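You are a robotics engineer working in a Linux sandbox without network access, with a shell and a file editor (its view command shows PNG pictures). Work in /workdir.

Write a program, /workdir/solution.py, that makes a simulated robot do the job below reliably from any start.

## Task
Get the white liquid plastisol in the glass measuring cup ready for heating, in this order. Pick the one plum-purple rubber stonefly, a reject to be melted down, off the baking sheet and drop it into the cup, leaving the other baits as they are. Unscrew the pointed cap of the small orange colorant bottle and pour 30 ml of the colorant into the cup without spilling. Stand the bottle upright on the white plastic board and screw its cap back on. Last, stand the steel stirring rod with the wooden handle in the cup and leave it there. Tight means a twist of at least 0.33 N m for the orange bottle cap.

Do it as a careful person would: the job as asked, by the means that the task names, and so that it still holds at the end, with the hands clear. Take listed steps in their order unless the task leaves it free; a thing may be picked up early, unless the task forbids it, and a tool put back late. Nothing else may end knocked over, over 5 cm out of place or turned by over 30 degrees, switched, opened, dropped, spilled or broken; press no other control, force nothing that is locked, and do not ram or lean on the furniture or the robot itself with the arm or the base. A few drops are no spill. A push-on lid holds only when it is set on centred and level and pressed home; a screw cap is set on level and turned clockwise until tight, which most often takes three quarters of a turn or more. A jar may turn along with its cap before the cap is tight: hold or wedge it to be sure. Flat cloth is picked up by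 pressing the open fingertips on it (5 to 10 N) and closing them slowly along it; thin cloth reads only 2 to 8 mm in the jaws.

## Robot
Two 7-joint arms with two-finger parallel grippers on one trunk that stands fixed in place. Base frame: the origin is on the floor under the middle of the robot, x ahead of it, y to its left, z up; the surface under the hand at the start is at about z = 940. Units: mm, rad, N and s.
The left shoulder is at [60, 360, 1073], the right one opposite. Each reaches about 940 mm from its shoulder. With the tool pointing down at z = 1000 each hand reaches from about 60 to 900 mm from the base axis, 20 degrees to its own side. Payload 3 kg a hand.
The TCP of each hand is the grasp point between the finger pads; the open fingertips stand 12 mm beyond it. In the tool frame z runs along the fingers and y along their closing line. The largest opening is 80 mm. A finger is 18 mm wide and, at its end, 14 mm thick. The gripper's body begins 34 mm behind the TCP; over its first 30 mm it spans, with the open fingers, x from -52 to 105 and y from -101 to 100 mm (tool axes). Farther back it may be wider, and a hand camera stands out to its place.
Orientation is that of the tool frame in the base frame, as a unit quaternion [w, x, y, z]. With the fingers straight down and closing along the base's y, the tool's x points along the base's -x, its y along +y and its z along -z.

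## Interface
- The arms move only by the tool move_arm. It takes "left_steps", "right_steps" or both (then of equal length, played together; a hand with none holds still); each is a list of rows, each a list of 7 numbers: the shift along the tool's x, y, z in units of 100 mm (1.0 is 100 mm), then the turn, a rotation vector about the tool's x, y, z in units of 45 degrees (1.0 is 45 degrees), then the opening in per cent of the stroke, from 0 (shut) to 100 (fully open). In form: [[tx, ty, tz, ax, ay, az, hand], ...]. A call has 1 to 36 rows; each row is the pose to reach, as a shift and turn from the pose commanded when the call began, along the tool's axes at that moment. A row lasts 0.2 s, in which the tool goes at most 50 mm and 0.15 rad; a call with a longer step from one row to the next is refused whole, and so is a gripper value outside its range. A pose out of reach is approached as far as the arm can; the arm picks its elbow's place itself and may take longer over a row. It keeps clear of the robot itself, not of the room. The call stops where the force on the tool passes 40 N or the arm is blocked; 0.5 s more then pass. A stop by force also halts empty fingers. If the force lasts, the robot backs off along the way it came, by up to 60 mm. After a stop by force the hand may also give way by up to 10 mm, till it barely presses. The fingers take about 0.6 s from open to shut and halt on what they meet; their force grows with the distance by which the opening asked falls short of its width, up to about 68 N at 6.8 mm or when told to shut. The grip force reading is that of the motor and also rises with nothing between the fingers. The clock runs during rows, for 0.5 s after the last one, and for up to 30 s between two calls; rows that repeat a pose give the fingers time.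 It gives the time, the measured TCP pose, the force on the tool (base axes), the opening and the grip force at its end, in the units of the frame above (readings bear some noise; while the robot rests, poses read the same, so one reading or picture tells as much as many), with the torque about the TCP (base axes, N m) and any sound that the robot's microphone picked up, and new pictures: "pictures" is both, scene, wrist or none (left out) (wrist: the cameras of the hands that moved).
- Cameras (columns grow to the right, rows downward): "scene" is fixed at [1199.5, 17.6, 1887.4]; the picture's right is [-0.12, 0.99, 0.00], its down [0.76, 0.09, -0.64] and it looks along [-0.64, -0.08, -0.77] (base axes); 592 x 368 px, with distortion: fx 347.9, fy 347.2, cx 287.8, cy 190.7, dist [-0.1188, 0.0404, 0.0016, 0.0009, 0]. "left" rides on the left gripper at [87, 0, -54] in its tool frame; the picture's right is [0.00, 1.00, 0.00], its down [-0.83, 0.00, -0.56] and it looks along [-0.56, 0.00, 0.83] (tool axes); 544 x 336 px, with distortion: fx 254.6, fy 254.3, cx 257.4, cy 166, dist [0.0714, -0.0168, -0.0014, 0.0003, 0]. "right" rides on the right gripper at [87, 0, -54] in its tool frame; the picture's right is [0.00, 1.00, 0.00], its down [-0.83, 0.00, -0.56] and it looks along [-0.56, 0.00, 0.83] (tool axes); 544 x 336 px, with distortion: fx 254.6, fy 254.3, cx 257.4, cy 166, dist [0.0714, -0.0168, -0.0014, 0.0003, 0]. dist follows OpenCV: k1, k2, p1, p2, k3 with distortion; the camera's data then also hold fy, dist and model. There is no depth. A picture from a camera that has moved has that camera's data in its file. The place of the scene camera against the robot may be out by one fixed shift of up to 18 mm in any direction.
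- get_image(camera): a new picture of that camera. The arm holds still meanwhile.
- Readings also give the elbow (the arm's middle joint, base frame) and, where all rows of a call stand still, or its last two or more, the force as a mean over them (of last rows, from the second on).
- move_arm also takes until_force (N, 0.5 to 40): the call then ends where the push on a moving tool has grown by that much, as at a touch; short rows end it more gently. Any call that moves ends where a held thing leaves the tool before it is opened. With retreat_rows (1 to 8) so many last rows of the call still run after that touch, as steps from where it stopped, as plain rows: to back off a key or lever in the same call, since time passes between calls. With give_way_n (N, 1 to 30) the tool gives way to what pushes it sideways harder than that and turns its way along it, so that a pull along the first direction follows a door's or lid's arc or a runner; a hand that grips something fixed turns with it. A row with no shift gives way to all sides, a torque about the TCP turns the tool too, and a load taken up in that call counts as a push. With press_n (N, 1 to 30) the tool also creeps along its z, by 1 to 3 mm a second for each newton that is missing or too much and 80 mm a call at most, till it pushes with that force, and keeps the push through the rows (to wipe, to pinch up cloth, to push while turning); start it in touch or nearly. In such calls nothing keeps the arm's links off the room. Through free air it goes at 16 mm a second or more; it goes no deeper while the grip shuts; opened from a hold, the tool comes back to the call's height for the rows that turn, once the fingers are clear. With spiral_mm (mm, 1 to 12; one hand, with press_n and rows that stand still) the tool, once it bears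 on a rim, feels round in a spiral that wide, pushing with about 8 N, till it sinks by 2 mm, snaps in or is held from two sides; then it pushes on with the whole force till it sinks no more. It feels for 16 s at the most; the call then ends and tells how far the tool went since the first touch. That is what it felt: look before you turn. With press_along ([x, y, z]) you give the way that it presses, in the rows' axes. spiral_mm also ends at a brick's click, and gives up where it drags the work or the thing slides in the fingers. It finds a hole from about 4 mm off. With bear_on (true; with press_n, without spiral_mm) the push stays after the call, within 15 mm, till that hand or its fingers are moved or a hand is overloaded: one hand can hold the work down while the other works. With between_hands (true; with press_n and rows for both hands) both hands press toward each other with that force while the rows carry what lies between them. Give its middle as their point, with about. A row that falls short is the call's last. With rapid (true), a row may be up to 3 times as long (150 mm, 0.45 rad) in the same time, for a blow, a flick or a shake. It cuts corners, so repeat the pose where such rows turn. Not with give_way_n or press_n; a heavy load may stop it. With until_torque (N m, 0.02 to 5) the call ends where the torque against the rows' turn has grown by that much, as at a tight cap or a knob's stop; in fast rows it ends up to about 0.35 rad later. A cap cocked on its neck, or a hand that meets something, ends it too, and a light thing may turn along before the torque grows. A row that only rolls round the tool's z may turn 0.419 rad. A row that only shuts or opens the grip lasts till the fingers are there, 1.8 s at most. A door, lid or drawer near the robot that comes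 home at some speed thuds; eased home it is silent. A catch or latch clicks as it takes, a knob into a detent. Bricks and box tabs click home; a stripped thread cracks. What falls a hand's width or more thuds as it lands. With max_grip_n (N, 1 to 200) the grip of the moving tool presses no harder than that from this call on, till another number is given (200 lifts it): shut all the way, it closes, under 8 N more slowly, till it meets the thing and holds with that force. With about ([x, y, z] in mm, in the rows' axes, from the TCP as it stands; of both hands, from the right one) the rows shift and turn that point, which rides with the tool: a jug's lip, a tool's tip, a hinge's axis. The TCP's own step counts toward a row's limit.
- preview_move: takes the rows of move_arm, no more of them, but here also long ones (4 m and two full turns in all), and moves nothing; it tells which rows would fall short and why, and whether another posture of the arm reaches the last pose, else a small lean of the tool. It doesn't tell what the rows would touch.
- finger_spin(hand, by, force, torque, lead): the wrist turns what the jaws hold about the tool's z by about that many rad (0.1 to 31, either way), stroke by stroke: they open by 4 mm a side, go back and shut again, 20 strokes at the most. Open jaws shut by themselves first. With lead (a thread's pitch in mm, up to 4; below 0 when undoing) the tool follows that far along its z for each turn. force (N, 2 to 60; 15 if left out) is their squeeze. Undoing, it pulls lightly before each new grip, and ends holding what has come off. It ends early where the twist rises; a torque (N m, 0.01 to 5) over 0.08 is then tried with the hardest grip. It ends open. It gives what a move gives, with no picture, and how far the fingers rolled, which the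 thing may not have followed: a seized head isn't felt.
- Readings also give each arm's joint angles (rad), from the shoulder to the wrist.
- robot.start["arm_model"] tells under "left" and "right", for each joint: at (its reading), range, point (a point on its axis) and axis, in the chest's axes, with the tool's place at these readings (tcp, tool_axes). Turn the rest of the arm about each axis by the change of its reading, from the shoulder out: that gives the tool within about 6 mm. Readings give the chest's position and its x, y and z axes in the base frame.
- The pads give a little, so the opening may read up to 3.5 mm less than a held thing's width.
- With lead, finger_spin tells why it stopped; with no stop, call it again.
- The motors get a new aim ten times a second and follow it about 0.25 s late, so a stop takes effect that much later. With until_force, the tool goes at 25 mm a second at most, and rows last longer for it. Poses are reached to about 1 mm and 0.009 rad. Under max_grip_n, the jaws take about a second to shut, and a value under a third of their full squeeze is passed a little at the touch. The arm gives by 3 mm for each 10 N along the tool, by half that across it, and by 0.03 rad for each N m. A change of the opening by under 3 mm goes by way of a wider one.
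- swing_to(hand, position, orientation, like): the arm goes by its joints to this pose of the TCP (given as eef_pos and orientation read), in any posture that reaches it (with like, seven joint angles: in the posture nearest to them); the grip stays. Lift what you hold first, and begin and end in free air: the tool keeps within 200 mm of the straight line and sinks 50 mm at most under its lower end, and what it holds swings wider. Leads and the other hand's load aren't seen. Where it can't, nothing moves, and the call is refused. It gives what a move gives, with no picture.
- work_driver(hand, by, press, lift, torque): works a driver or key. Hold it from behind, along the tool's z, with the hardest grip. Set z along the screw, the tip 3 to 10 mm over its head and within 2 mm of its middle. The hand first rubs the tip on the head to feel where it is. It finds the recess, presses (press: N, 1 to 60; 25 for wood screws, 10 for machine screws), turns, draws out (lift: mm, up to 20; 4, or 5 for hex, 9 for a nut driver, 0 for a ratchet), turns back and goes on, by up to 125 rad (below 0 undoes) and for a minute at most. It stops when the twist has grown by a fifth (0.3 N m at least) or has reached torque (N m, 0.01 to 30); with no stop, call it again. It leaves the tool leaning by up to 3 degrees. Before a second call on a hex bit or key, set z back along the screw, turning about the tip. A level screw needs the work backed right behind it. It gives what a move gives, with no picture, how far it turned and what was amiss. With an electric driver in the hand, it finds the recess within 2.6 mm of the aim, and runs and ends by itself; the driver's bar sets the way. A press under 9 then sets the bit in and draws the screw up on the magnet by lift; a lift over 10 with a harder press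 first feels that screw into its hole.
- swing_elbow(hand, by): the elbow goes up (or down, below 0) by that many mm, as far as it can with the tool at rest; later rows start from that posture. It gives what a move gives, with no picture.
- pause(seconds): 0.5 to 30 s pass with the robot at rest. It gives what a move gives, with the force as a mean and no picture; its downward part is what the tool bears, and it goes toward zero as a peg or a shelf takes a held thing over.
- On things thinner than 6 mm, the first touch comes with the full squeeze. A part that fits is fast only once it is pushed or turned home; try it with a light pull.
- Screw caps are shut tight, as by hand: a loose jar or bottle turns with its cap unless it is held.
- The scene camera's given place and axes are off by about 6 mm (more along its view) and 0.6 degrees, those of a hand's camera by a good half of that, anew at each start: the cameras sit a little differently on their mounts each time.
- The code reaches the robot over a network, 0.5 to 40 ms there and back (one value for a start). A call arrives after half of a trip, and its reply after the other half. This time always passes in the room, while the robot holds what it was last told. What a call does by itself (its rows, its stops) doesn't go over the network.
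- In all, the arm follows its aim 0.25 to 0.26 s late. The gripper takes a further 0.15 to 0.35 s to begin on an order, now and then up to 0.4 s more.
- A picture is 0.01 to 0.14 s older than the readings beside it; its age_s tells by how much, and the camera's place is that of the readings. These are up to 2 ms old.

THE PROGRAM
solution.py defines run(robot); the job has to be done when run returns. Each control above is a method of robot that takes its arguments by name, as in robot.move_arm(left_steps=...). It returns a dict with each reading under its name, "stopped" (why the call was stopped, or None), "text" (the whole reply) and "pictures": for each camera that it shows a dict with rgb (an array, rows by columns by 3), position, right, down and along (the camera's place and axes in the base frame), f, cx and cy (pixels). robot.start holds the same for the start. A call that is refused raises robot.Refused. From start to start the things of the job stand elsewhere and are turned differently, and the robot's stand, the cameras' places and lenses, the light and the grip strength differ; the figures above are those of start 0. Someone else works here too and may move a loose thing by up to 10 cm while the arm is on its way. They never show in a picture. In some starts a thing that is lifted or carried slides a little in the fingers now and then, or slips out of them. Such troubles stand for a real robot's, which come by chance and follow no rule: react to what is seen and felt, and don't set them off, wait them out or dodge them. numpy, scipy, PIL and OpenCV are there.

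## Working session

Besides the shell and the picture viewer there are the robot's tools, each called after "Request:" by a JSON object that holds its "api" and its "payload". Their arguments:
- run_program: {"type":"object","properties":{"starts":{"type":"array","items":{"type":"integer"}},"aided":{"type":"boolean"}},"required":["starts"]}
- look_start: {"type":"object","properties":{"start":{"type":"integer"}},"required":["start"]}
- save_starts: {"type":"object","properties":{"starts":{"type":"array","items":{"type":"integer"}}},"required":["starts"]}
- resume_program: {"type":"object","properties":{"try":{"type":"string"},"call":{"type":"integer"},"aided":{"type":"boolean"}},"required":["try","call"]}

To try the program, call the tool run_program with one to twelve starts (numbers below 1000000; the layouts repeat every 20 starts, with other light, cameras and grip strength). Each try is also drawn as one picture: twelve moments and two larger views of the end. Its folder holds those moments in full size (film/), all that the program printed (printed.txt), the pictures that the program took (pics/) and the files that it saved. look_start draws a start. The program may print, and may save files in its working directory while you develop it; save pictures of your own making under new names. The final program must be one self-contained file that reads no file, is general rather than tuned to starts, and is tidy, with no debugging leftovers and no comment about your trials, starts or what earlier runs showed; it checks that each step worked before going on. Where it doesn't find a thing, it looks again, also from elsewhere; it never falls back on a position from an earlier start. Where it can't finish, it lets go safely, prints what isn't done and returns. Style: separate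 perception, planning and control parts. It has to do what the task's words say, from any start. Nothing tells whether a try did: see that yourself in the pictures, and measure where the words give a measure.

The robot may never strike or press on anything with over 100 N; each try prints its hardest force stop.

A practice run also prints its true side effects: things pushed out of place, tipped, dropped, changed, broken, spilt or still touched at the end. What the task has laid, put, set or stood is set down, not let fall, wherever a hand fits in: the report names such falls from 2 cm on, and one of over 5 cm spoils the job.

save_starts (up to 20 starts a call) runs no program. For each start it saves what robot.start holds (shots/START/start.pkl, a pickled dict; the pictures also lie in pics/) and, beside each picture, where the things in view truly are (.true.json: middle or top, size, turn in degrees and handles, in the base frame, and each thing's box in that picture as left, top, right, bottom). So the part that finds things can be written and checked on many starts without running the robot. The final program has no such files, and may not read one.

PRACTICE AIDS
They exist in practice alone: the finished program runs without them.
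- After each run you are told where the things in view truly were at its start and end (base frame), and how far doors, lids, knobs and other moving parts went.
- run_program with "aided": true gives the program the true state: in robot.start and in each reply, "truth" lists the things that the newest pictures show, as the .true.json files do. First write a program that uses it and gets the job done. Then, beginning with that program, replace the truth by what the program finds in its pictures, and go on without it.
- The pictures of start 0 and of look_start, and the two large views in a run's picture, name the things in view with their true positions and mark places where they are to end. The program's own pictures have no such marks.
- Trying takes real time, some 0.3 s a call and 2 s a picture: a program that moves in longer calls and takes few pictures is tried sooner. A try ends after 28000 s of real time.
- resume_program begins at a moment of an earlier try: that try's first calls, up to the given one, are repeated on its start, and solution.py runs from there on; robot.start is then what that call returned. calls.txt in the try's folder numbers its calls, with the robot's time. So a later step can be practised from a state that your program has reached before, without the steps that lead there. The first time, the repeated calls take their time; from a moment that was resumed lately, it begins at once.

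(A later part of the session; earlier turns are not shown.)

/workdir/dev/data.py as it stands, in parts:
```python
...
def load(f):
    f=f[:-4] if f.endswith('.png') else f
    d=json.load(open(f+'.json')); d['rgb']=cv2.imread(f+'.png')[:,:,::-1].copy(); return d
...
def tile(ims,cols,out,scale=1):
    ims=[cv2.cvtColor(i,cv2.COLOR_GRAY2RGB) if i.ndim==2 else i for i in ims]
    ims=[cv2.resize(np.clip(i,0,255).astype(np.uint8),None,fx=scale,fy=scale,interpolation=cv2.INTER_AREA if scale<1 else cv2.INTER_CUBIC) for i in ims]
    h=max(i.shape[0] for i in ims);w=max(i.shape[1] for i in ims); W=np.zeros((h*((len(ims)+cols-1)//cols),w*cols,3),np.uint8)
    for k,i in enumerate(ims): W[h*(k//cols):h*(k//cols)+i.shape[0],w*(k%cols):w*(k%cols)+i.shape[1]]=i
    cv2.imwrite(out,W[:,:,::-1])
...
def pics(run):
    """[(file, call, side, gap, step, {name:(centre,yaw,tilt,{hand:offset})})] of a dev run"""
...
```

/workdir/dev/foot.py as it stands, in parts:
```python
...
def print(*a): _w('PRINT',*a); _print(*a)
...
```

```bash
cd /workdir && cat src/p1_see.py
```

```text
# ======================================== Perception ========================================

class View:
    """A picture of a hand camera with its geometry and its colour measures."""

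    def __init__(self, picture, finger_gap, mount_error):
        u, _, v = np.linalg.svd(np.column_stack([picture["right"], picture["down"], picture["along"]]))
        self.given_place = np.array(picture["position"], float), u @ v
        self.correct(mount_error)
        self.matrix = np.array([[picture["f"], 0, picture["cx"]], [0, picture["fy"], picture["cy"]], [0, 0, 1.0]])
        self.distortion = np.array(picture["dist"], float)
        rgb = cv2.GaussianBlur(np.asarray(picture["rgb"], np.float32), (0, 0), 0.6)
        self.rgb = rgb / self._colour_cast(rgb)
        self.fingers = self._finger_mask(finger_gap)
        red, green, blue = np.moveaxis(self.rgb, 2, 0)
        top = self.rgb.max(axis=2)
        self.light = np.log(self.rgb.mean(axis=2) + 8)
        self.white = np.log(self.rgb.min(axis=2) + 8)
        self.saturation = (top - self.rgb.min(axis=2)) / (top + 6)
        self.redness = (red - green) / (red + 6)
        self.blueness = (blue - green) / (top + 6)
        self.yellowness = (2 * green - red - blue) / (top + 6)

    def correct(self, mount_error):
        """Allow for the shift and turn of the camera on its mount, both in the camera's axes."""
        origin, axes = self.given_place
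        self.origin, self.axes = origin + axes @ mount_error[:3], axes @ turned(mount_error[3:])

    @staticmethod
    def _colour_cast(rgb):
        top, low = rgb.max(axis=2), rgb.min(axis=2)
        grey = rgb[(low > 0.72 * top) & (top > 40) & (top < 245)]
        if len(grey) < 2000:
            return np.ones(3, np.float32)
        return np.median(grey / grey.mean(axis=1, keepdims=True), axis=0)

    def _finger_mask(self, gap):
        mask = np.zeros(self.rgb.shape[:2], np.uint8)
        for side in (-1, 1):
            sections = [[(x, side * (gap / 2 + y), z) for x in (-13, 13) for y in span]
                        for z, span in ((14, (-4, 19)), (-12, (-4, 21)), (-30, (0, 30)), (-45, (4, 32)))]
            for near, far in zip(sections, sections[1:]):
                corners = self._pixels((np.array(near + far) - CAMERA_IN_TOOL) @ CAMERA_AXES_IN_TOOL)
                cv2.fillConvexPoly(mask, cv2.convexHull(corners.astype(np.int32)), 1)
        return mask.astype(bool)

    def _pixels(self, local):
        depth = np.maximum(local[..., 2], 1e-3)
        x, y = local[..., 0] / depth, local[..., 1] / depth
        k1, k2, p1, p2 = self.distortion[:4]
        r2 = np.minimum(x * x + y * y, 2.5)
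        gain = 1 + k1 * r2 + k2 * r2 * r2
        xd = x * gain + 2 * p1 * x * y + p2 * (r2 + 2 * x * x)
        yd = y * gain + 2 * p2 * x * y + p1 * (r2 + 2 * y * y)
        pixels = np.stack([xd, yd], axis=-1) * np.diag(self.matrix)[:2] + self.matrix[:2, 2]
        return np.where((x * x + y * y < 6)[..., None], pixels, -1000.0)

    def project(self, points):
        return self._pixels((np.asarray(points, float) - self.origin) @ self.axes)

    def rays(self, pixels):
        flat = cv2.undistortPoints(np.asarray(pixels, float).reshape(-1, 1, 2), self.matrix, self.distortion)
        rays = np.c_[flat.reshape(-1, 2), np.ones(len(flat))] @ self.axes.T
        return rays / np.linalg.norm(rays, axis=1, keepdims=True)

    def on_level(self, pixels, z):
        rays = self.rays(pixels)
        return self.origin + rays * ((z - self.origin[2]) / np.minimum(rays[:, 2:], -1e-3))

    def sample(self, measure, points):
        """The measure at a 2-D array of points in space; NaN where they are not seen."""
        pixels = self.project(points).astype(np.float32)
        image = np.where(self.fingers, np.nan, measure).astype(np.float32)
        return cv2.remap(image, pixels[..., 0], pixels[..., 1], cv2.INTER_LINEAR,
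                         borderMode=cv2.BORDER_CONSTANT, borderValue=np.nan)

    def middle(self, z):
        """The point on the level z that the camera looks at."""
        return self.on_level([self.matrix[:2, 2]], z)[0]


def find_mount_error(views):
    """How a camera sits on its mount, from features that several of its views share; None if they are too few."""
    sift, features = cv2.SIFT_create(contrastThreshold=0.008, enable_precise_upscale=True), []
    for view in views:
        grey = np.clip(view.rgb.mean(axis=2), 0, 255).astype(np.uint8)
        features.append(sift.detectAndCompute(grey, (~view.fingers).astype(np.uint8)))
    pairs = []
    for (a, (points_a, looks_a)), (b, (points_b, looks_b)) in combinations(zip(views, features), 2):
        matches = [best for best, second in cv2.BFMatcher().knnMatch(looks_a, looks_b, k=2)
                   if best.distance < 0.8 * second.distance]
        if matches:
            pairs.append((a, np.array([points_a[m.queryIdx].pt for m in matches]),
                          b, np.array([points_b[m.trainIdx].pt for m in matches])))

    def meet(error):
        """For each match: by how much its rays miss each other (about pixels), their meeting's height, their angle."""
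        for view in views:
            view.correct(error)
        found = []
        for a, pixels_a, b, pixels_b in pairs:
            ray_a, ray_b, base = a.rays(pixels_a), b.rays(pixels_b), b.origin - a.origin
            normal = np.cross(ray_a, ray_b)
            sine = np.linalg.norm(normal, axis=1) + 1e-9
            distance = np.sum(np.cross(base, ray_b) * normal, axis=1) / sine ** 2
            found.append([normal @ base / sine / np.maximum(distance, 150) * a.matrix[0, 0],
                          a.origin[2] + distance * ray_a[:, 2] - TABLE_Z, sine])
        return np.concatenate(found, axis=1)

    error = np.zeros(6)
    wood = np.concatenate([a.saturation[tuple(pixels.astype(int).T[::-1])] > 0.3 for a, pixels, _, _ in pairs])
    for miss_limit, height_limit, softness in ((20.0, 0.0, 3.0), (4.0, 8.0, 1.0), (2.0, 5.0, 0.6), (1.5, 4.0, 0.4)):
        miss, height, sine = meet(error)
        kept = (np.abs(miss) < miss_limit) & (np.abs(height) < 1000) & (sine > 0.08)
        levels = np.arange(-50.0, 50.0)
        table = levels[np.exp(-((height[kept & wood] - levels[:, None]) / 4) ** 2).sum(axis=1).argmax()]
        on_table = kept & wood & (np.abs(height - table) < height_limit)

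        def residuals(values):
            miss, height, sine = meet(values)
            return np.r_[miss[kept], 0.6 * (height * sine)[on_table], 0.3 * values / ([4.0] * 3 + [0.007] * 3)]

        error = least_squares(residuals, error, loss="cauchy", f_scale=softness, x_scale=[1] * 3 + [0.003] * 3).x
    meet(error)
    DEBUG(kept.sum(), on_table.sum())
    return error if kept.sum() >= 40 and on_table.sum() >= 10 else None


def level_grid(centre, reach, step, yaw=0.0):
    """A square of points round centre; the second index runs along yaw."""
    ticks = np.arange(-round(reach / step), round(reach / step) + 1) * step
    return centre + ticks[None, :, None] * heading(yaw) + ticks[:, None, None] * heading(yaw + np.pi / 2)


def evidence(contrast, full):
    """A contrast as a number from 0 (none, or not seen) to 1 (full)."""
    return np.clip(np.nan_to_num(contrast) / full, 0, 1)


def ring_score(view, measure, centre, reach, step, radii, contrast):
    """For each point of the grid, the mean over the circle of contrast(measure at each of radii)."""
    margin, size = int(max(radii) / step) + 2, 2 * round(reach / step) + 1
    plan = view.sample(measure, level_grid(centre, (size // 2 + margin) * step, step))
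    angles = np.linspace(0, 2 * np.pi, 60, endpoint=False)
    total = np.zeros((size, size))
    for angle in angles:
        corners = [np.round(margin + radius / step * heading(angle)).astype(int) for radius in radii]
        total += contrast(*[plan[j:j + size, i:i + size] for i, j, _ in corners])
    return total / len(angles)


def best_on_grid(score, centre, reach):
    """Coarse-to-fine search for the greatest score(centre, reach, step): (point, its score)."""
    for step in (2.0, 0.5):
        scores = ndimage.gaussian_filter(score(centre, reach, step), 1.0 / step)
        index = np.unravel_index(scores.argmax(), scores.shape)
        centre, reach = level_grid(centre, reach, step)[index], 5.0
    return centre, float(scores[index])


def find_cup(view, near=None, reach=400.0):
    """The cup's axis by its dark rim and its pale liquid: (point on the table, score up to 2)."""
    def score(centre, half, step):
        rim = ring_score(view, view.light, at_height(centre, TABLE_Z + CUP_HEIGHT), half, step,
                         CUP_RIM_RADIUS + np.array([-6, 0, 5]),
                         lambda inner, ring, outer: evidence(np.minimum(inner, outer) - ring, 0.4))
        liquid = ring_score(view, view.white, at_height(centre, TABLE_Z + LIQUID_HEIGHT), half, step,
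                            LIQUID_RADIUS + np.array([-6, 6]), lambda inner, outer: evidence(inner - outer, 0.5))
        return rim + liquid

    return best_on_grid(score, at_height(view.middle(TABLE_Z) if near is None else near, TABLE_Z), reach)


def find_cup_handle(view, axis):
    """The bearing of the cup's handle, which lies opposite the spout, in a view from above."""
    rim = at_height(axis, TABLE_Z + CUP_HEIGHT)
    angles = deg(np.arange(0, 360, 2.0))

    def light(offsets, radii, drop=0.0):
        around = angles[:, None] + offsets
        return view.sample(view.light, rim + np.stack(
            [radii * np.cos(around), radii * np.sin(around), np.full(around.shape, -drop)], axis=-1))

    def dark_line(offsets, radii, width):
        sides = np.minimum(light(offsets, radii - width), light(offsets, radii + width))
        return evidence(sides - light(offsets, radii), 0.3).mean(axis=1)

    lip = deg(np.arange(-14, 15, 2.0))
    lip_radii = 64.5 - 7.5 * (np.abs(lip) / deg(14)) ** 1.4
    spout = np.max([dark_line(lip + np.pi, lip_radii + shift, 2.0) for shift in (-1, 0, 1)], axis=0)
    spout -= dark_line(lip + np.pi, np.full(len(lip), CUP_RIM_RADIUS), 5.5)
    radii = np.arange(60.0, 92.0, 2.0)
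    strips = np.array([light(offset / radii, radii, 10.0) for offset in np.arange(-6.0, 6.1, 1.5)])
    handle = evidence(np.abs(np.diff(strips, axis=0)), 0.2).mean(axis=(0, 2))
    return float(angles[ndimage.gaussian_filter1d(spout + handle, 1.5, mode="wrap").argmax()])


def find_tub(view):
    """The axis of the bait tub by the white ring of its lid, or None."""
    def score(centre, half, step):
        return ring_score(view, view.white, centre, half, step, (40, 52, 63),
                          lambda inner, ring, outer: evidence(ring - np.maximum(inner, outer), 0.3))

    axis, quality = best_on_grid(score, view.middle(TABLE_Z + TUB_HEIGHT), 300.0)
    return at_height(axis, TABLE_Z) if quality > 0.45 else None


@dataclass
class Lying:
    """A thing that lies flat: a point of it and the direction in which it points."""
    point: np.ndarray
    yaw: float


def find_board(view):
    """The middle and the long direction of the white board, or None if it is not wholly in view."""
    step = 2.0
    grid = level_grid(view.middle(TABLE_Z + BOARD_HEIGHT), 450.0, step)
    white = view.sample(view.white, grid)
    bright = (white > np.nanpercentile(white, 96) - 0.35) & (view.sample(view.saturation, grid) < 0.2)
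    labels, count = ndimage.label(ndimage.binary_opening(bright, iterations=3))
    for label in range(1, count + 1):
        points = grid[labels == label][:, :2].astype(np.float32)
        centre, sides, angle = cv2.minAreaRect(points)
        if abs(min(sides) - BOARD_WIDTH) < 20 and 260 < max(sides) < 420 and len(points) * step ** 2 > 50000:
            return Lying(at_height(points.mean(axis=0), TABLE_Z + BOARD_HEIGHT),
                         deg(angle + (90 if sides[1] > sides[0] else 0)))
    return None


def find_fly(view, cup=None):
    """The thick part and the direction of the plum stonefly, or None. The cup's red print is left out."""
    plum = (view.redness > 0.3) & (view.blueness > 0.03) & (view.rgb[..., 0] > 1.15 * view.rgb[..., 2]) & ~view.fingers
    if cup is not None:
        outline = view.project([cup + 62 * heading(a) + z * UP for a in np.arange(0, 6.3, 0.3) for z in (0, CUP_HEIGHT)])
        outline = outline[outline[:, 0] > -1000]
        if len(outline) > 2:
            plum &= cv2.fillConvexPoly(np.zeros(plum.shape, np.uint8), cv2.convexHull(outline.astype(np.int32)), 1) == 0
    labels, count = ndimage.label(ndimage.binary_dilation(plum, iterations=2))
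    best, most = None, 0.0
    for label in range(1, count + 1):
        pixels = np.argwhere(plum & (labels == label))[:, ::-1]
        if len(pixels) < 10:
            continue
        points = view.on_level(pixels, TABLE_Z + FLY_HEIGHT)
        centre = points.mean(axis=0)
        spreads, directions = np.linalg.eigh(np.cov(points[:, :2].T))
        area = len(pixels) * (np.linalg.norm(centre - view.origin) / view.matrix[0, 0]) ** 2
        strength = area * view.blueness[pixels[:, 1], pixels[:, 0]].mean()
        if 3.5 < np.sqrt(spreads[1]) < 18 and 40 < area < 600 and strength > most:
            best, most = Lying(centre, bearing(directions[:, 1])), strength
    return best


def find_clutter(view, fly):
    """Points of other small things that lie round the fly."""
    grid = level_grid(fly.point, 60.0, 1.0, fly.yaw)
    light = view.sample(view.light, grid)
    seen = np.isfinite(light)
    light = np.where(seen, light, np.nanmedian(light))
    odd = np.abs(light - ndimage.median_filter(light, 21)) > 0.25
    odd = ndimage.binary_opening(odd & ndimage.binary_erosion(seen, iterations=4))
    odd[60 - 11:60 + 12, 60 - 30:60 + 31] = False
    return grid[odd][::4]


def find_free_table(view):
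    """A function that tells for points how far the bare wood of the table reaches round them."""
    step, centre = 4.0, view.middle(TABLE_Z)
    grid = level_grid(centre, 400.0, step)
    redness = view.sample(view.redness, grid)
    wood = (view.sample(view.saturation, grid) > 0.22) & (redness > 0.07) & (redness < 0.42)
    reach = ndimage.distance_transform_edt(np.pad(ndimage.binary_closing(wood), 1))[1:-1, 1:-1] * step
    return lambda points: ndimage.map_coordinates(reach, [(points[..., k] - grid[0, 0, k]) / step for k in (1, 0)], order=1)


def find_rod(view, near=None, reach=300.0):
    """The rod by its yellowish handle and its grey steel: (their joint and the steel's direction, score up to 1)."""
    greyness, yellowness = -np.where(view.saturation < 0.62, view.saturation, 0.0), handle_colour(view)

    def search(centre, half, step, yaws):
        def bar(image, width, full, start, end):
            """How well a bright bar of that width runs from start to end (mm ahead of each point)."""
            core = ndimage.uniform_filter1d(np.nan_to_num(image, nan=-1.0), 2 * round(width / 4 / step) + 1, axis=0)
            sides = np.fmax(*[np.roll(image, side * round((width / 2 + 5) / step), axis=0) for side in (-1, 1)])
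            along = ndimage.uniform_filter1d(evidence(core - sides, full), round((end - start) / step), axis=1)
            return np.roll(along, -round((start + end) / 2 / step), axis=1)

        best, margin = (None, -np.inf), round(ROD_STEEL / step)
        for yaw in yaws:
            grid = level_grid(centre, half + ROD_STEEL, step, yaw)
            steel = bar(view.sample(greyness, grid), 11, 0.25, 0, ROD_STEEL)
            handle = bar(view.sample(yellowness, grid + 4 * UP), 18, 0.08, -ROD_HANDLE, 0)
            score, grid = (array[margin:-margin, margin:-margin] for array in (np.sqrt(np.abs(steel * handle)), grid))
            index = np.unravel_index(ndimage.gaussian_filter(score, 1.0).argmax(), score.shape)
            if score[index] > best[1]:
                best = Lying(grid[index], float(yaw)), float(score[index])
        return best

    level = TABLE_Z + ROD_AXIS_HEIGHT
    rod, _ = search(at_height(view.middle(level) if near is None else near, level), reach, 3.0, deg(np.arange(-180, 180, 5)))
    return search(rod.point, 12.0, 1.0, rod.yaw + deg(np.arange(-4, 4.1, 0.5)))


def handle_colour(view):
    """Yellowness where the colour could be that of the rod's wooden handle, else 0."""
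    return np.where((view.redness > -0.12) & (view.saturation > 0.08) & (view.saturation < 0.62), view.yellowness, 0.0)


def standing_rod_score(view, cup):
    """How well a view from above shows the rod's handle leaning out over the cup's rim, up to 1."""
    yellowness, best = handle_colour(view), 0.0
    lengths = np.linspace(ROD_STEEL + 6, ROD_STEEL + ROD_HANDLE - 6, 20)
    for side, lean, shift in product(deg(np.arange(0, 360, 3)), deg([30, 35, 40]), (-16, -8, 0, 8, 16)):
        across, axis = heading(side + np.pi / 2), np.sin(lean) * heading(side) + np.cos(lean) * UP
        rest = cup + (CUP_RIM_RADIUS - 6) * heading(side) + shift * across + CUP_HEIGHT * UP
        line = rest + (lengths - (CUP_HEIGHT - CUP_FLOOR) / np.cos(lean))[:, None] * axis
        left, core, right = view.sample(yellowness, line + np.array([-16, 0, 16])[:, None, None] * across)
        best = max(best, evidence(core - np.fmax(left, right), 0.08).mean())
    return float(best)


class Solid:
    """A solid of revolution, given by (radius, height) corners, that can be fitted to its outline in a picture."""
    STEP, MARGIN = 0.25, 30.0

    def __init__(self, corners):
        self.corners = np.array(corners, float)
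        self.low, self.high = self.corners[0, 1], self.corners[-1, 1]
        mirrored = np.vstack([self.corners, self.corners[::-1] * [-1, 1]]).astype(np.float32)
        radii = np.arange(0, self.corners[:, 0].max() + self.MARGIN, self.STEP)
        heights = np.arange(self.low - self.MARGIN, self.high + self.MARGIN, self.STEP)
        self.distances = np.array([[-cv2.pointPolygonTest(mirrored, (r, h), True) for h in heights] for r in radii])

    def miss(self, origin, rays, base, axis):
        """How far each ray passes outside the solid (below 0: how deep inside)."""
        start = origin - base
        rise = rays @ axis
        nearest = (rise * (start @ axis) - rays @ start) / np.maximum(1 - rise ** 2, 0.02)
        along = nearest[:, None] + np.linspace(-14, 14, 57) / np.sqrt(np.maximum(1 - rise ** 2, 0.02))[:, None]
        points = start + along[..., None] * rays[:, None]
        heights = points @ axis
        radii = np.linalg.norm(points - heights[..., None] * axis, axis=2)
        cells = [radii / self.STEP, (heights - self.low + self.MARGIN) / self.STEP]
        return ndimage.map_coordinates(self.distances, cells, order=1, mode="nearest").min(axis=1)

    def outline(self, view, base, axis):
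        """Pixels of the outline that the solid has in the view, and their outward normals."""
        across = np.linalg.svd(axis[None])[2][1:]
        circle = np.array([heading(a)[:2] for a in np.linspace(0, 2 * np.pi, 48)]) @ across
        rings = view.project(base + self.corners[:, 1, None, None] * axis + self.corners[:, 0, None, None] * circle)
        mask = np.zeros(2 * np.array(view.light.shape), np.uint8)
        for pair in zip(rings, rings[1:]):
            points = np.vstack(pair)
            points = points[points[:, 0] > -1000]
            if len(points) > 2:
                cv2.fillConvexPoly(mask, cv2.convexHull(np.round(2 * points).astype(np.int32)), 1)
        contours = cv2.findContours(mask, cv2.RETR_EXTERNAL, cv2.CHAIN_APPROX_NONE)[0]
        if not contours:
            return np.zeros((0, 2)), np.zeros((0, 2))
        pixels = ndimage.gaussian_filter1d(max(contours, key=len)[:, 0] / 2.0, 3, axis=0, mode="wrap")
        normals = (np.roll(pixels, -2, axis=0) - np.roll(pixels, 2, axis=0)) @ [[0, 1], [-1, 0]]
        inside = ((pixels > 3) & (pixels < np.array(view.light.shape[::-1]) - 4)).all(axis=1)
        return pixels[inside][::4], (normals / (np.linalg.norm(normals, axis=1, keepdims=True) + 1e-9))[inside][::4]

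    def fit(self, view, pose, spread, searches=(14, 6, 3)):
        """Fit the values of pose(values) -> (base, axis), expected within about spread of 0.

        Returns the base, the axis and the share of the outline that agrees with the picture.
        """
        values, share = np.zeros(len(spread)), 0.0
        for search in searches:
            pixels, normals = self.outline(view, *pose(values))
            rays = edge_rays(view, pixels, normals, search)
            if len(rays) < 15:
                return *pose(values), 0.0
            scale = view.matrix[0, 0] / np.linalg.norm(pose(values)[0] + self.high * 0.8 * pose(values)[1] - view.origin)
            fit = least_squares(lambda v: np.r_[scale * self.miss(view.origin, rays, *pose(v)), 0.5 * v / spread],
                                values, loss="cauchy", f_scale=search / 6, x_scale=spread, max_nfev=15)
            values, share = fit.x, np.sum(np.abs(fit.fun[:len(rays)]) < 1.2) / len(pixels)
        DEBUG(view, rays, fit.fun[:len(rays)], self.outline(view, *pose(values))[0])
        return *pose(values), share


def bottle_colour(view):
    """How much each pixel looks like the bottle's orange or its label's green, from 0 to 1."""
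    orange = evidence(view.redness - 0.3, 0.22) * evidence(view.saturation - 0.45, 0.2)
    green = evidence(0.08 - view.redness, 0.15) * evidence(view.saturation - 0.3, 0.2)
    return np.maximum(orange, green)


def edge_rays(view, pixels, normals, search):
    """Rays through the places, within search pixels along the normals, where the bottle's colour ends."""
    offsets = np.arange(-search - 2, search + 2.01, 0.25)
    lines = (pixels[:, None] + offsets[:, None] * normals[:, None]).astype(np.float32)
    if not len(lines):
        return np.zeros((0, 3))

    def slope(image):
        values = cv2.remap(image.astype(np.float32), lines[..., 0], lines[..., 1], cv2.INTER_LINEAR,
                           borderMode=cv2.BORDER_REPLICATE)
        return ndimage.gaussian_filter1d(values, 3, axis=1, order=1)

    fall = -slope(bottle_colour(view))
    near_fall = np.abs(offsets - offsets[fall.argmax(axis=1), None]) <= 1.5
    edges = lines[np.arange(len(lines)), (np.linalg.norm(slope(view.rgb), axis=2) * near_fall).argmax(axis=1)]
    edges = edges[fall.max(axis=1) > 0.03]
    return view.rays(edges) if len(edges) else np.zeros((0, 3))


CLOSED_BOTTLE = Solid(BODY_OUTLINE + [(MOUTH_RADIUS, 118)] + CAP_OUTLINE)
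OPEN_BOTTLE = Solid(BODY_OUTLINE + NECK_OUTLINE)
CAP = Solid(CAP_OUTLINE)


def find_bottle(view, near=None, reach=350.0):
    """The base of the capped bottle where it stands upright on the table, or None."""
    colour = bottle_colour(view)

    def score(centre, half, step):
        slices = [(8, 20), (25, 20), (100, 18), (108, 12), (125, 11), (140, 3), (152, 2)]
        return np.mean([ndimage.uniform_filter(np.nan_to_num(view.sample(colour, level_grid(centre + z * UP, half, step)), nan=0.4),
                                               max(1, round(1.7 * radius / step))) for z, radius in slices], axis=0)

    guess, quality = best_on_grid(score, at_height(view.middle(TABLE_Z) if near is None else near, TABLE_Z), reach)
    base, _, share = CLOSED_BOTTLE.fit(view, lambda v: (guess + [v[0], v[1], 0], UP), [10.0, 10.0], (6, 3))
    DEBUG('q %.2f %.2f' % (quality, share))
    return base if quality > 0.65 and share > 0.3 else None


def find_in_fingers(view, solid, tool_position, tool_axes, base, axis):
    """The pose (base, axis, share) of a held solid in the tool's axes, near the given one.

    Between the pads it can slide along them and turn about their closing line.
    """
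    def pose(values):
        turn = turned([0, values[2], 0])
        return tool_position + tool_axes @ (turn @ base + [values[0], values[3], values[1]]), tool_axes @ turn @ axis

    found_base, found_axis, share = max((solid.fit(view, pose, [8.0, 8.0, 0.1, 3.0], searches)
                                         for searches in ((14, 6, 3, 3), (30, 14, 6, 3))), key=lambda fit: fit[2])
    return (found_base - tool_position) @ tool_axes, found_axis @ tool_axes, share


def find_standing_bottle(view, near):
    """The base of the open bottle where it stands upright close before the camera, or None."""
    base, _, share = max((OPEN_BOTTLE.fit(view, lambda v: (near + v, UP), [6.0, 6.0, 3.0], searches)
                          for searches in ((12, 6, 3), (36, 18, 6, 3))), key=lambda fit: fit[2])
    return base if share > 0.35 else None
```

```bash
cd /workdir && cat dev/foot.py dev/build.py dev/conf.py dev/k14.py dev/data.py; cat dev/lg.py
```

```text
# ---------------- dev footer ----------------
import time as _time, pickle as _pickle, json as _json, sys as _sys, traceback as _tb
np.set_printoptions(precision=2,suppress=True,linewidth=200)
_LOG=open('log.txt','w'); _S={'n':0,'t0':_time.time(),'clock':0}
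_print=print
def _w(*a): _print('[%d %.0fs %.0f]'%(_S['n'],_S['clock'],_time.time()-_S['t0']),*a,file=_LOG,flush=True)
def print(*a): _w('PRINT',*a); _print(*a)
def NOTE(*a): _w(*[round(x,2) if isinstance(x,float) else x for x in a])
def DEBUG(*a):
    if not hasattr(a[0],'rgb'): _w('   dbg',*a)
_SHORT={'plum stonefly':'fly','orange colorant bottle':'bottle','orange bottle cap':'cap','stirring rod':'rod','measuring cup':'cup'}
_call=Rig.call
def _logged(self,control,**k):
    r=_call(self,control,**k); _S['n']+=1; _S['clock']=r.get('clock',_S['clock'])
    extra=[l for l in r['text'].split('\n') if l and not l.startswith(('left_','right_','chest','clock','left joints','right joints','stops so far','hardest press'))]
    if extra and control!='get_image': _w('  !',control,[e[:150] for e in extra])
    if abs(r.get('left_elbow',[0,0])[1])>480: _w('  elbow',control,r['left_elbow'])
    if control=='get_image':
        side=k['camera']; out=[]
        for t in r.get('truth',[]):
            if t['name'] in _SHORT:
                c=np.array(t['centre']); s='%s %s y%d t%d'%(_SHORT[t['name']],c.astype(int),t['yaw'],t['tilt'])
                for h in ('left','right'):
                    p=np.array(self.reading[h+'_eef_pos']); R=Rotation.from_quat(np.roll(self.reading[h+'_orientation'],-1)).as_matrix()
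                    if np.linalg.norm(c-p)<110 and t['name']!='measuring cup': s+=' %s%s'%(h[0],((c-p)@R).round(1))
                out.append(s)
        _w('  pic',side,'gap',self.reading[side+'_finger_gap'],' | '.join(out))
    return r
Rig.call=_logged
def POUR(job,hand,tipped): pass
def _state(job):
    d={k:v for k,v in job.__dict__.items() if k not in('rig','left','right')}
    return _pickle.dumps((_plain(d),{h.side:(h.mount_error,h.opening,h.near_yaw) for h in (job.left,job.right)},{k:v for k,v in job.rig.reading.items() if k not in('pictures','truth')},_S['n']))
def _plain(x):
    if isinstance(x,dict): return {k:_plain(v) for k,v in x.items() if k!='survey_views'}
    if hasattr(x,'__dataclass_fields__'): return ('__dc',type(x).__name__,_plain(x.__dict__))
    return x
def _unplain(x):
    if isinstance(x,dict): return {k:_unplain(v) for k,v in x.items()}
    if isinstance(x,tuple) and len(x)==3 and isinstance(x[0],str) and x[0]=='__dc': return globals()[x[1]](**_unplain(x[2]))
    return x
_NAMES=['survey','drop_fly','open_bottle','pour','stand_bottle','close_bottle','stand_rod']
_RESUME=None; _ONLY=None
exec(open('/workdir/dev/conf.py').read())
def _wrap(name):
    f=getattr(Job,name)
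    def g(self):
        if _RESUME and _NAMES.index(name)<_NAMES.index(_RESUME[1]): return
        if _ONLY and name not in _ONLY: return
        _w('=== step',name); open('state_%s.pkl'%name,'wb').write(_state(self))
        try: f(self)
        except Setback: raise
        except Exception: _w(_tb.format_exc()); raise
    setattr(Job,name,g)
for _n in _NAMES: _wrap(_n)
if _RESUME:
    _init=Job.__init__
    def _resumed(self,robot):
        d,hands,reading,n=_pickle.load(open('/workdir/runs/%s/state_%s.pkl'%_RESUME,'rb'))
        class R:
            start={**reading,**robot.start}; Refused=robot.Refused
            def __getattr__(s,k): return getattr(robot,k)
        _init(self,R()); self.__dict__.update(_unplain(d)); _S['n']=n
        for h in (self.left,self.right): h.mount_error,h.opening,h.near_yaw=hands[h.side]
    Job.__init__=_resumed
import glob,sys
src=''.join(open(f).read() for f in sorted(glob.glob('/workdir/src/p[0-9]_*.py')))
open('/workdir/dev/sol.py','w').write(src)
if len(sys.argv)>1:
    open('/workdir/solution.py','w').write(src+(open(sys.argv[1]).read() if sys.argv[1]!='clean' else ''))
_ONLY=['survey','open_bottle','pour']
def _pour(self):
    hand,right=self.left,self.right
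    base, axis = np.array([-BODY_GRIP, 0, 0]), np.array([1.0, 0, 0])
    yaw = hand.model.outward(self.cup) + self.stand.hand_side * deg(100)
    def tipped(pitch): return pour_pose(self.cup, yaw, deg(pitch), base, axis)
    hand.move(hand.pose.moved(20 * UP), tipped(20).moved(40 * UP), tipped(45), tipped(60), speed=150.0)
    j=hand.read("joint angles"); B=[]
    for p in (60,75,100):
        j=hand.model.solve(tipped(p),j); B+=[hand_balls(tipped(p),42),hand.model.link_balls(j)]
    g=plan_gauge(right.model,self.cup,self.cup_handle,self.obstacles(False),np.vstack(B))
    NOTE('gauge',g,self.cup,self.cup_handle)
    right.move(g.moved(110*UP)); right.reach(g,speed=120.0); NOTE(right.read('joint angles'),right.read('elbow'))
    right.look()
    hand.reach(tipped(75), speed=80.0, turn_speed=0.3)
    def w():
        ws=[hand.weigh(30) for _ in range(4)]; NOTE('W',np.array(ws)*1000,np.mean(ws)*1000); right.look()
    def pour(peak,hold):
        n=int(np.ceil((peak-75)/7)); up=list(np.linspace(75,peak,n+1)[1:])
        ang=up+[peak]*hold+up[::-1][1:]+[75,75]
        NOTE('POUR',peak,hold,hand.play([tipped(a) for a in ang]),np.degrees(hand.pose.tilt)); right.look(); self.rig.call('pause',seconds=2.0); right.look()
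    right.look(); w(); pour(96,9); w()
    for a in [(90,3),(96,2),(96,4),(96,8),(102,2)]: pour(*a)
    w(); pour(110,25); w(); hand.look()
    right.move(g.moved(110*UP))
Job.pour=_pour
import sys; sys.path.insert(0,'/workdir/dev')
import sol,numpy as np,time
from sol import *
from data import *
np.set_printoptions(precision=2,suppress=True,linewidth=200)
H=np.arange(20,65,0.1); rad=lambda h:41.5+(h-37)*0.13
def prof(v,c,far):
    a0=bearing(v.origin-c)+far*np.pi; A=a0+np.radians(np.arange(-50,51,2.))
    G=c+H[None,:,None]*UP+rad(H)[None,:,None]*np.array([heading(a) for a in A])[:,None]
    return G
ims=[]
for s in (112,113,114):
    run='022_start%d'%s; M=mounts(run); L=open('/workdir/runs/%s/log.txt'%run).read()
    W=np.array([float(x) for x in re.findall(r'\] W \[.*\] ([\d.]+)',L)]); print(run,(W[0]-W)/9.81)
    P=[p for p in pics(run) if p[4]=='pour' and p[2]=='right']
    c=np.r_[cupc(layout(s)),940]; E=[]
    for f,n,side,gap,step,T in P:
        v=View(load(f),gap,M[side]); e=[]
        for far in (0,1):
            G=prof(v,c,far); S=v.sample(v.rgb[...,1],G); g=ndimage.gaussian_filter1d(S,6,axis=1,order=1)*(1-2*far)
            k=np.clip(g,0,None).mean(0).argmax(); w=np.abs(H-H[k])<2.5
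            e.append(H[(g*w).argmax(1)])
            if n in (P[2][1],P[5][1],P[-1][1]): ims.append(np.stack([v.sample(v.rgb[...,k],G) for k in range(3)],-1).transpose(1,0,2)[::-2].repeat(2,1))
        E.append(e)
    E=np.array(E); D=E-E[2]
    print(' abs',np.median(E[2],axis=1)); 
    from scipy.stats import trim_mean
    print(' near',trim_mean(D[:,0],0.25,axis=1)); print(' far ',trim_mean(D[:,1],0.25,axis=1)); print(' sd',np.median(np.abs(D[5]-np.median(D[5],axis=1)[:,None]),axis=1))
tile(ims,18,'/tmp/a.png')
import json,glob,os,numpy as np,cv2
def load(f):
    f=f[:-4] if f.endswith('.png') else f
    d=json.load(open(f+'.json')); d['rgb']=cv2.imread(f+'.png')[:,:,::-1].copy(); return d
def layout(s):
    T={}
    for c in ['scene','left','right']:
        for t in json.load(open(f'/workdir/shots/{s%20}/pics/000_{c}.true.json'))['things']: T[t['name']]=t
    return T
def u(a): a=np.radians(a); return np.array([np.cos(a),np.sin(a)])
def cupc(T): t=T['measuring cup']; return np.array(t['centre'][:2])+21.7*u(t["yaw"])
SURV=[21,23,25,28,31,33]
def surv(s):
    f=sorted(glob.glob(f'/workdir/runs/008_start{s}/pics/*.png')); L=[x for x in f if 'left' in x]; R=[x for x in f if 'right' in x]
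    return dict(cl=L[1],cr=R[1],sheet=L[2],board=R[2],fly=L[3],b0=R[3],b1=R[4],cup=L[4],rod=L[5])
def tile(ims,cols,out,scale=1):
    ims=[cv2.cvtColor(i,cv2.COLOR_GRAY2RGB) if i.ndim==2 else i for i in ims]
    ims=[cv2.resize(np.clip(i,0,255).astype(np.uint8),None,fx=scale,fy=scale,interpolation=cv2.INTER_AREA if scale<1 else cv2.INTER_CUBIC) for i in ims]
    h=max(i.shape[0] for i in ims);w=max(i.shape[1] for i in ims); W=np.zeros((h*((len(ims)+cols-1)//cols),w*cols,3),np.uint8)
    for k,i in enumerate(ims): W[h*(k//cols):h*(k//cols)+i.shape[0],w*(k%cols):w*(k%cols)+i.shape[1]]=i
    cv2.imwrite(out,W[:,:,::-1])
S2=[22,24,26,27,32,33]
def surv2(s):
    f=sorted(glob.glob(f'/workdir/runs/011_start{s}/pics/*.png')); return [x for x in f if 'left' in x],[x for x in f if 'right' in x]
def tool_of(p):
    import sol
    u_,_,v=np.linalg.svd(np.column_stack([p['right'],p['down'],p['along']])); u2,_,v2=np.linalg.svd(sol.CAMERA_AXES_IN_TOOL)
    R=u_@v@(u2@v2).T; return np.array(p['position'])-R@sol.CAMERA_IN_TOOL,R
class Dbg:
    def __init__(s): s.ims=[]
    def __call__(s,*a):
        if hasattr(a[0],'rgb'):
            v,rays,res,out=a; im=cv2.resize(np.clip(v.rgb,0,255).astype(np.uint8),None,fx=2,fy=2); px=v.project(v.origin+rays*100)
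            for p in out: im[int(p[1]*2+1),int(p[0]*2+1)]=(255,255,0)
            for p,r in zip(px,res): cv2.circle(im,(int(p[0]*2+1),int(p[1]*2+1)),1,(0,255,255) if abs(r)<1.2 else (255,0,255),-1)
            s.ims.append(im)
        else: print(' ',*a,end=' ')
import re,pickle
def pics(run):
    """[(file, call, side, gap, step, {name:(centre,yaw,tilt,{hand:offset})})] of a dev run"""
    files=[f for f in sorted(glob.glob(f'/workdir/runs/{run}/pics/*.png')) if not os.path.basename(f).startswith('000')]
    out=[];step=None
    for l in open(f'/workdir/runs/{run}/log.txt'):
        if '=== step' in l: step=l.split()[-1]
        m=re.match(r'\[(\d+) .*?\]\s+pic (\w+) gap ([\d.-]+) ?(.*)',l)
        if not m: continue
        T={}
        for e in m.group(4).split(' | '):
            k=re.match(r'(\w+) \[(.*?)\] y(-?\d+) t(-?\d+)(.*)',e)
            if k: T[k.group(1)]=(np.array(k.group(2).split(),float),int(k.group(3)),int(k.group(4)),{h:np.array(v.split(),float) for h,v in re.findall(r'([lr])\[(.*?)\]',k.group(5))})
        out.append([int(m.group(1)),m.group(2),float(m.group(3)),step,T])
    assert len(files)==len(out),(len(files),len(out))
    return [(f,*o) for f,o in zip(files,out)]
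def mounts(run):
    f=sorted(glob.glob(f'/workdir/runs/{run}/state_*.pkl'),key=os.path.getmtime)
    f=[x for x in f if 'survey' not in x][0]
    return {k:v[0] for k,v in pickle.load(open(f,'rb'))[1].items()}
import sys,re,glob
# compact log: drop unchanged truth entries
for d in sys.argv[1:]:
  for f in sorted(glob.glob('/workdir/runs/%s*/log.txt'%d)):
    print('#####',f.split('/')[-2]); last={}
    for l in open(f):
        l=l.rstrip().replace('np.float64','').replace('array','').replace('Lying','L').replace('point=','').replace('position=','')
        l=re.sub(r'(\d\.\d\d)\d+',r'\1',l); l=re.sub(r' +',' ',l)
        m=re.match(r'(.*pic \w+ gap [\d.-]+) ?(.*)',l)
        if m:
            out=[]
            for e in m.group(2).split(' | '):
                k=e.split(' ')[0]
                if last.get(k)!=e: out.append(e)
                last[k]=e
            if out: print(m.group(1),' | '.join(out))
        elif 'changed by as much' in l or 'dbg q' in l: pass
        else: print(l[:300])
```

```bash
cd /workdir && : > dev/conf.py && python3 dev/build.py && ls runs | tail -30 && cat > dev/m1.py <<'E'
import sys; sys.path.insert(0,'/workdir/dev')
import sol,numpy as np
from sol import *
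from data import *
sol.DEBUG=lambda *a:None
P=pics('021_start101')
for p in P: print(p[1:5],os.path.basename(p[0]))
E
python3 dev/m1.py
```

```text
017_start118
018_start103
018_start104
018_start106
018_start107
018_start109
018_start111
018_start112
018_start113
018_start114
018_start115
018_start116
018_start117
019_start103
020_start103
021_start104
021_start106
021_start107
021_start109
021_start110
021_start111
021_start112
021_start113
021_start114
021_start115
021_start116
021_start117
022_start112
022_start113
022_start114Traceback (most recent call last):
  File "/workdir/dev/m1.py", line 6, in <module>
    P=pics('021_start101')
  File "/workdir/dev/data.py", line 43, in pics
    for l in open(f'/workdir/runs/{run}/log.txt'):
             ~~~~^^^^^^^^^^^^^^^^^^^^^^^^^^^^^^^^
FileNotFoundError: [Errno 2] No such file or directory: '/workdir/runs/021_start101/log.txt'
```

```bash
cd /workdir && sed -i 's/021_start101/021_start106/' dev/m1.py && python3 dev/m1.py
```

```text
(3, 'right', 0.0, 'survey') 003_right.png
(5, 'right', 0.0, 'survey') 006_right.png
(7, 'right', 0.0, 'survey') 008_right.png
(9, 'right', 0.0, 'survey') 011_right.png
(13, 'left', 0.0, 'survey') 016_left.png
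(15, 'left', 0.0, 'survey') 018_left.png
(17, 'left', 0.0, 'survey') 021_left.png
(19, 'left', 0.0, 'survey') 023_left.png
(21, 'left', 0.0, 'survey') 026_left.png
(25, 'left', 25.9, 'drop_fly') 031_left.png
(34, 'left', 6.2, 'drop_fly') 042_left.png
(36, 'left', 6.2, 'drop_fly') 044_left.png
(38, 'left', 6.2, 'drop_fly') 047_left.png
(43, 'left', 26.1, 'drop_fly') 053_left.png
(47, 'right', 0.0, 'open_bottle') 058_right.png
(51, 'right', 48.5, 'open_bottle') 064_right.png
(54, 'right', 48.5, 'open_bottle') 068_right.png
(60, 'right', 23.2, 'open_bottle') 075_right.png
(62, 'right', 23.2, 'open_bottle') 077_right.png
(66, 'right', 23.2, 'open_bottle') 082_right.png
(73, 'left', 79.8, 'open_bottle') 090_left.png
(77, 'left', 43.1, 'open_bottle') 095_left.png
(81, 'right', 23.1, 'open_bottle') 101_right.png
(83, 'left', 43.1, 'open_bottle') 103_left.png
(86, 'right', 22.9, 'open_bottle') 106_right.png
(88, 'left', 43.1, 'pour') 109_left.png
(92, 'left', 43.1, 'pour') 113_left.png
(100, 'left', 42.6, 'pour') 127_left.png
(107, 'left', 42.6, 'pour') 140_left.png
(109, 'left', 42.6, 'stand_bottle') 142_left.png
(112, 'left', 42.6, 'stand_bottle') 145_left.png
(116, 'left', 49.7, 'stand_bottle') 149_left.png
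(119, 'left', 42.8, 'close_bottle') 152_left.png
(121, 'right', 22.9, 'close_bottle') 154_right.png
(132, 'left', 42.8, 'close_bottle') 166_left.png
(140, 'left', 42.8, 'close_bottle') 175_left.png
(148, 'left', 79.5, 'close_bottle') 183_left.png
(153, 'left', 79.5, 'stand_rod') 188_left.png
(155, 'left', 79.5, 'stand_rod') 190_left.png
(157, 'left', 33.8, 'stand_rod') 192_left.png
(164, 'left', 10.8, 'stand_rod') 200_left.png
(170, 'left', 34.3, 'stand_rod') 206_left.png
(175, 'left', 16.9, 'stand_rod') 211_left.png
(177, 'left', 16.9, 'stand_rod') 213_left.png
(180, 'left', 16.9, 'stand_rod') 216_left.png
(183, 'left', 16.9, 'stand_rod') 220_left.png
(187, 'left', 34.1, 'stand_rod') 224_left.png
(190, 'left', 34.1, 'stand_rod') 227_left.png
```

```bash
cd /workdir && cat > dev/m2.py <<'E'
import sys; sys.path.insert(0,'/workdir/dev')
from data import *
P={p[1]:p for p in pics('021_start106')}
tile([load(P[n][0])['rgb'] for n in (38,43,73,77,83,86,81,148,177,180,183,187)],3,'/tmp/a.png')
E
python3 dev/m2.py
```

```text
(no output)
```

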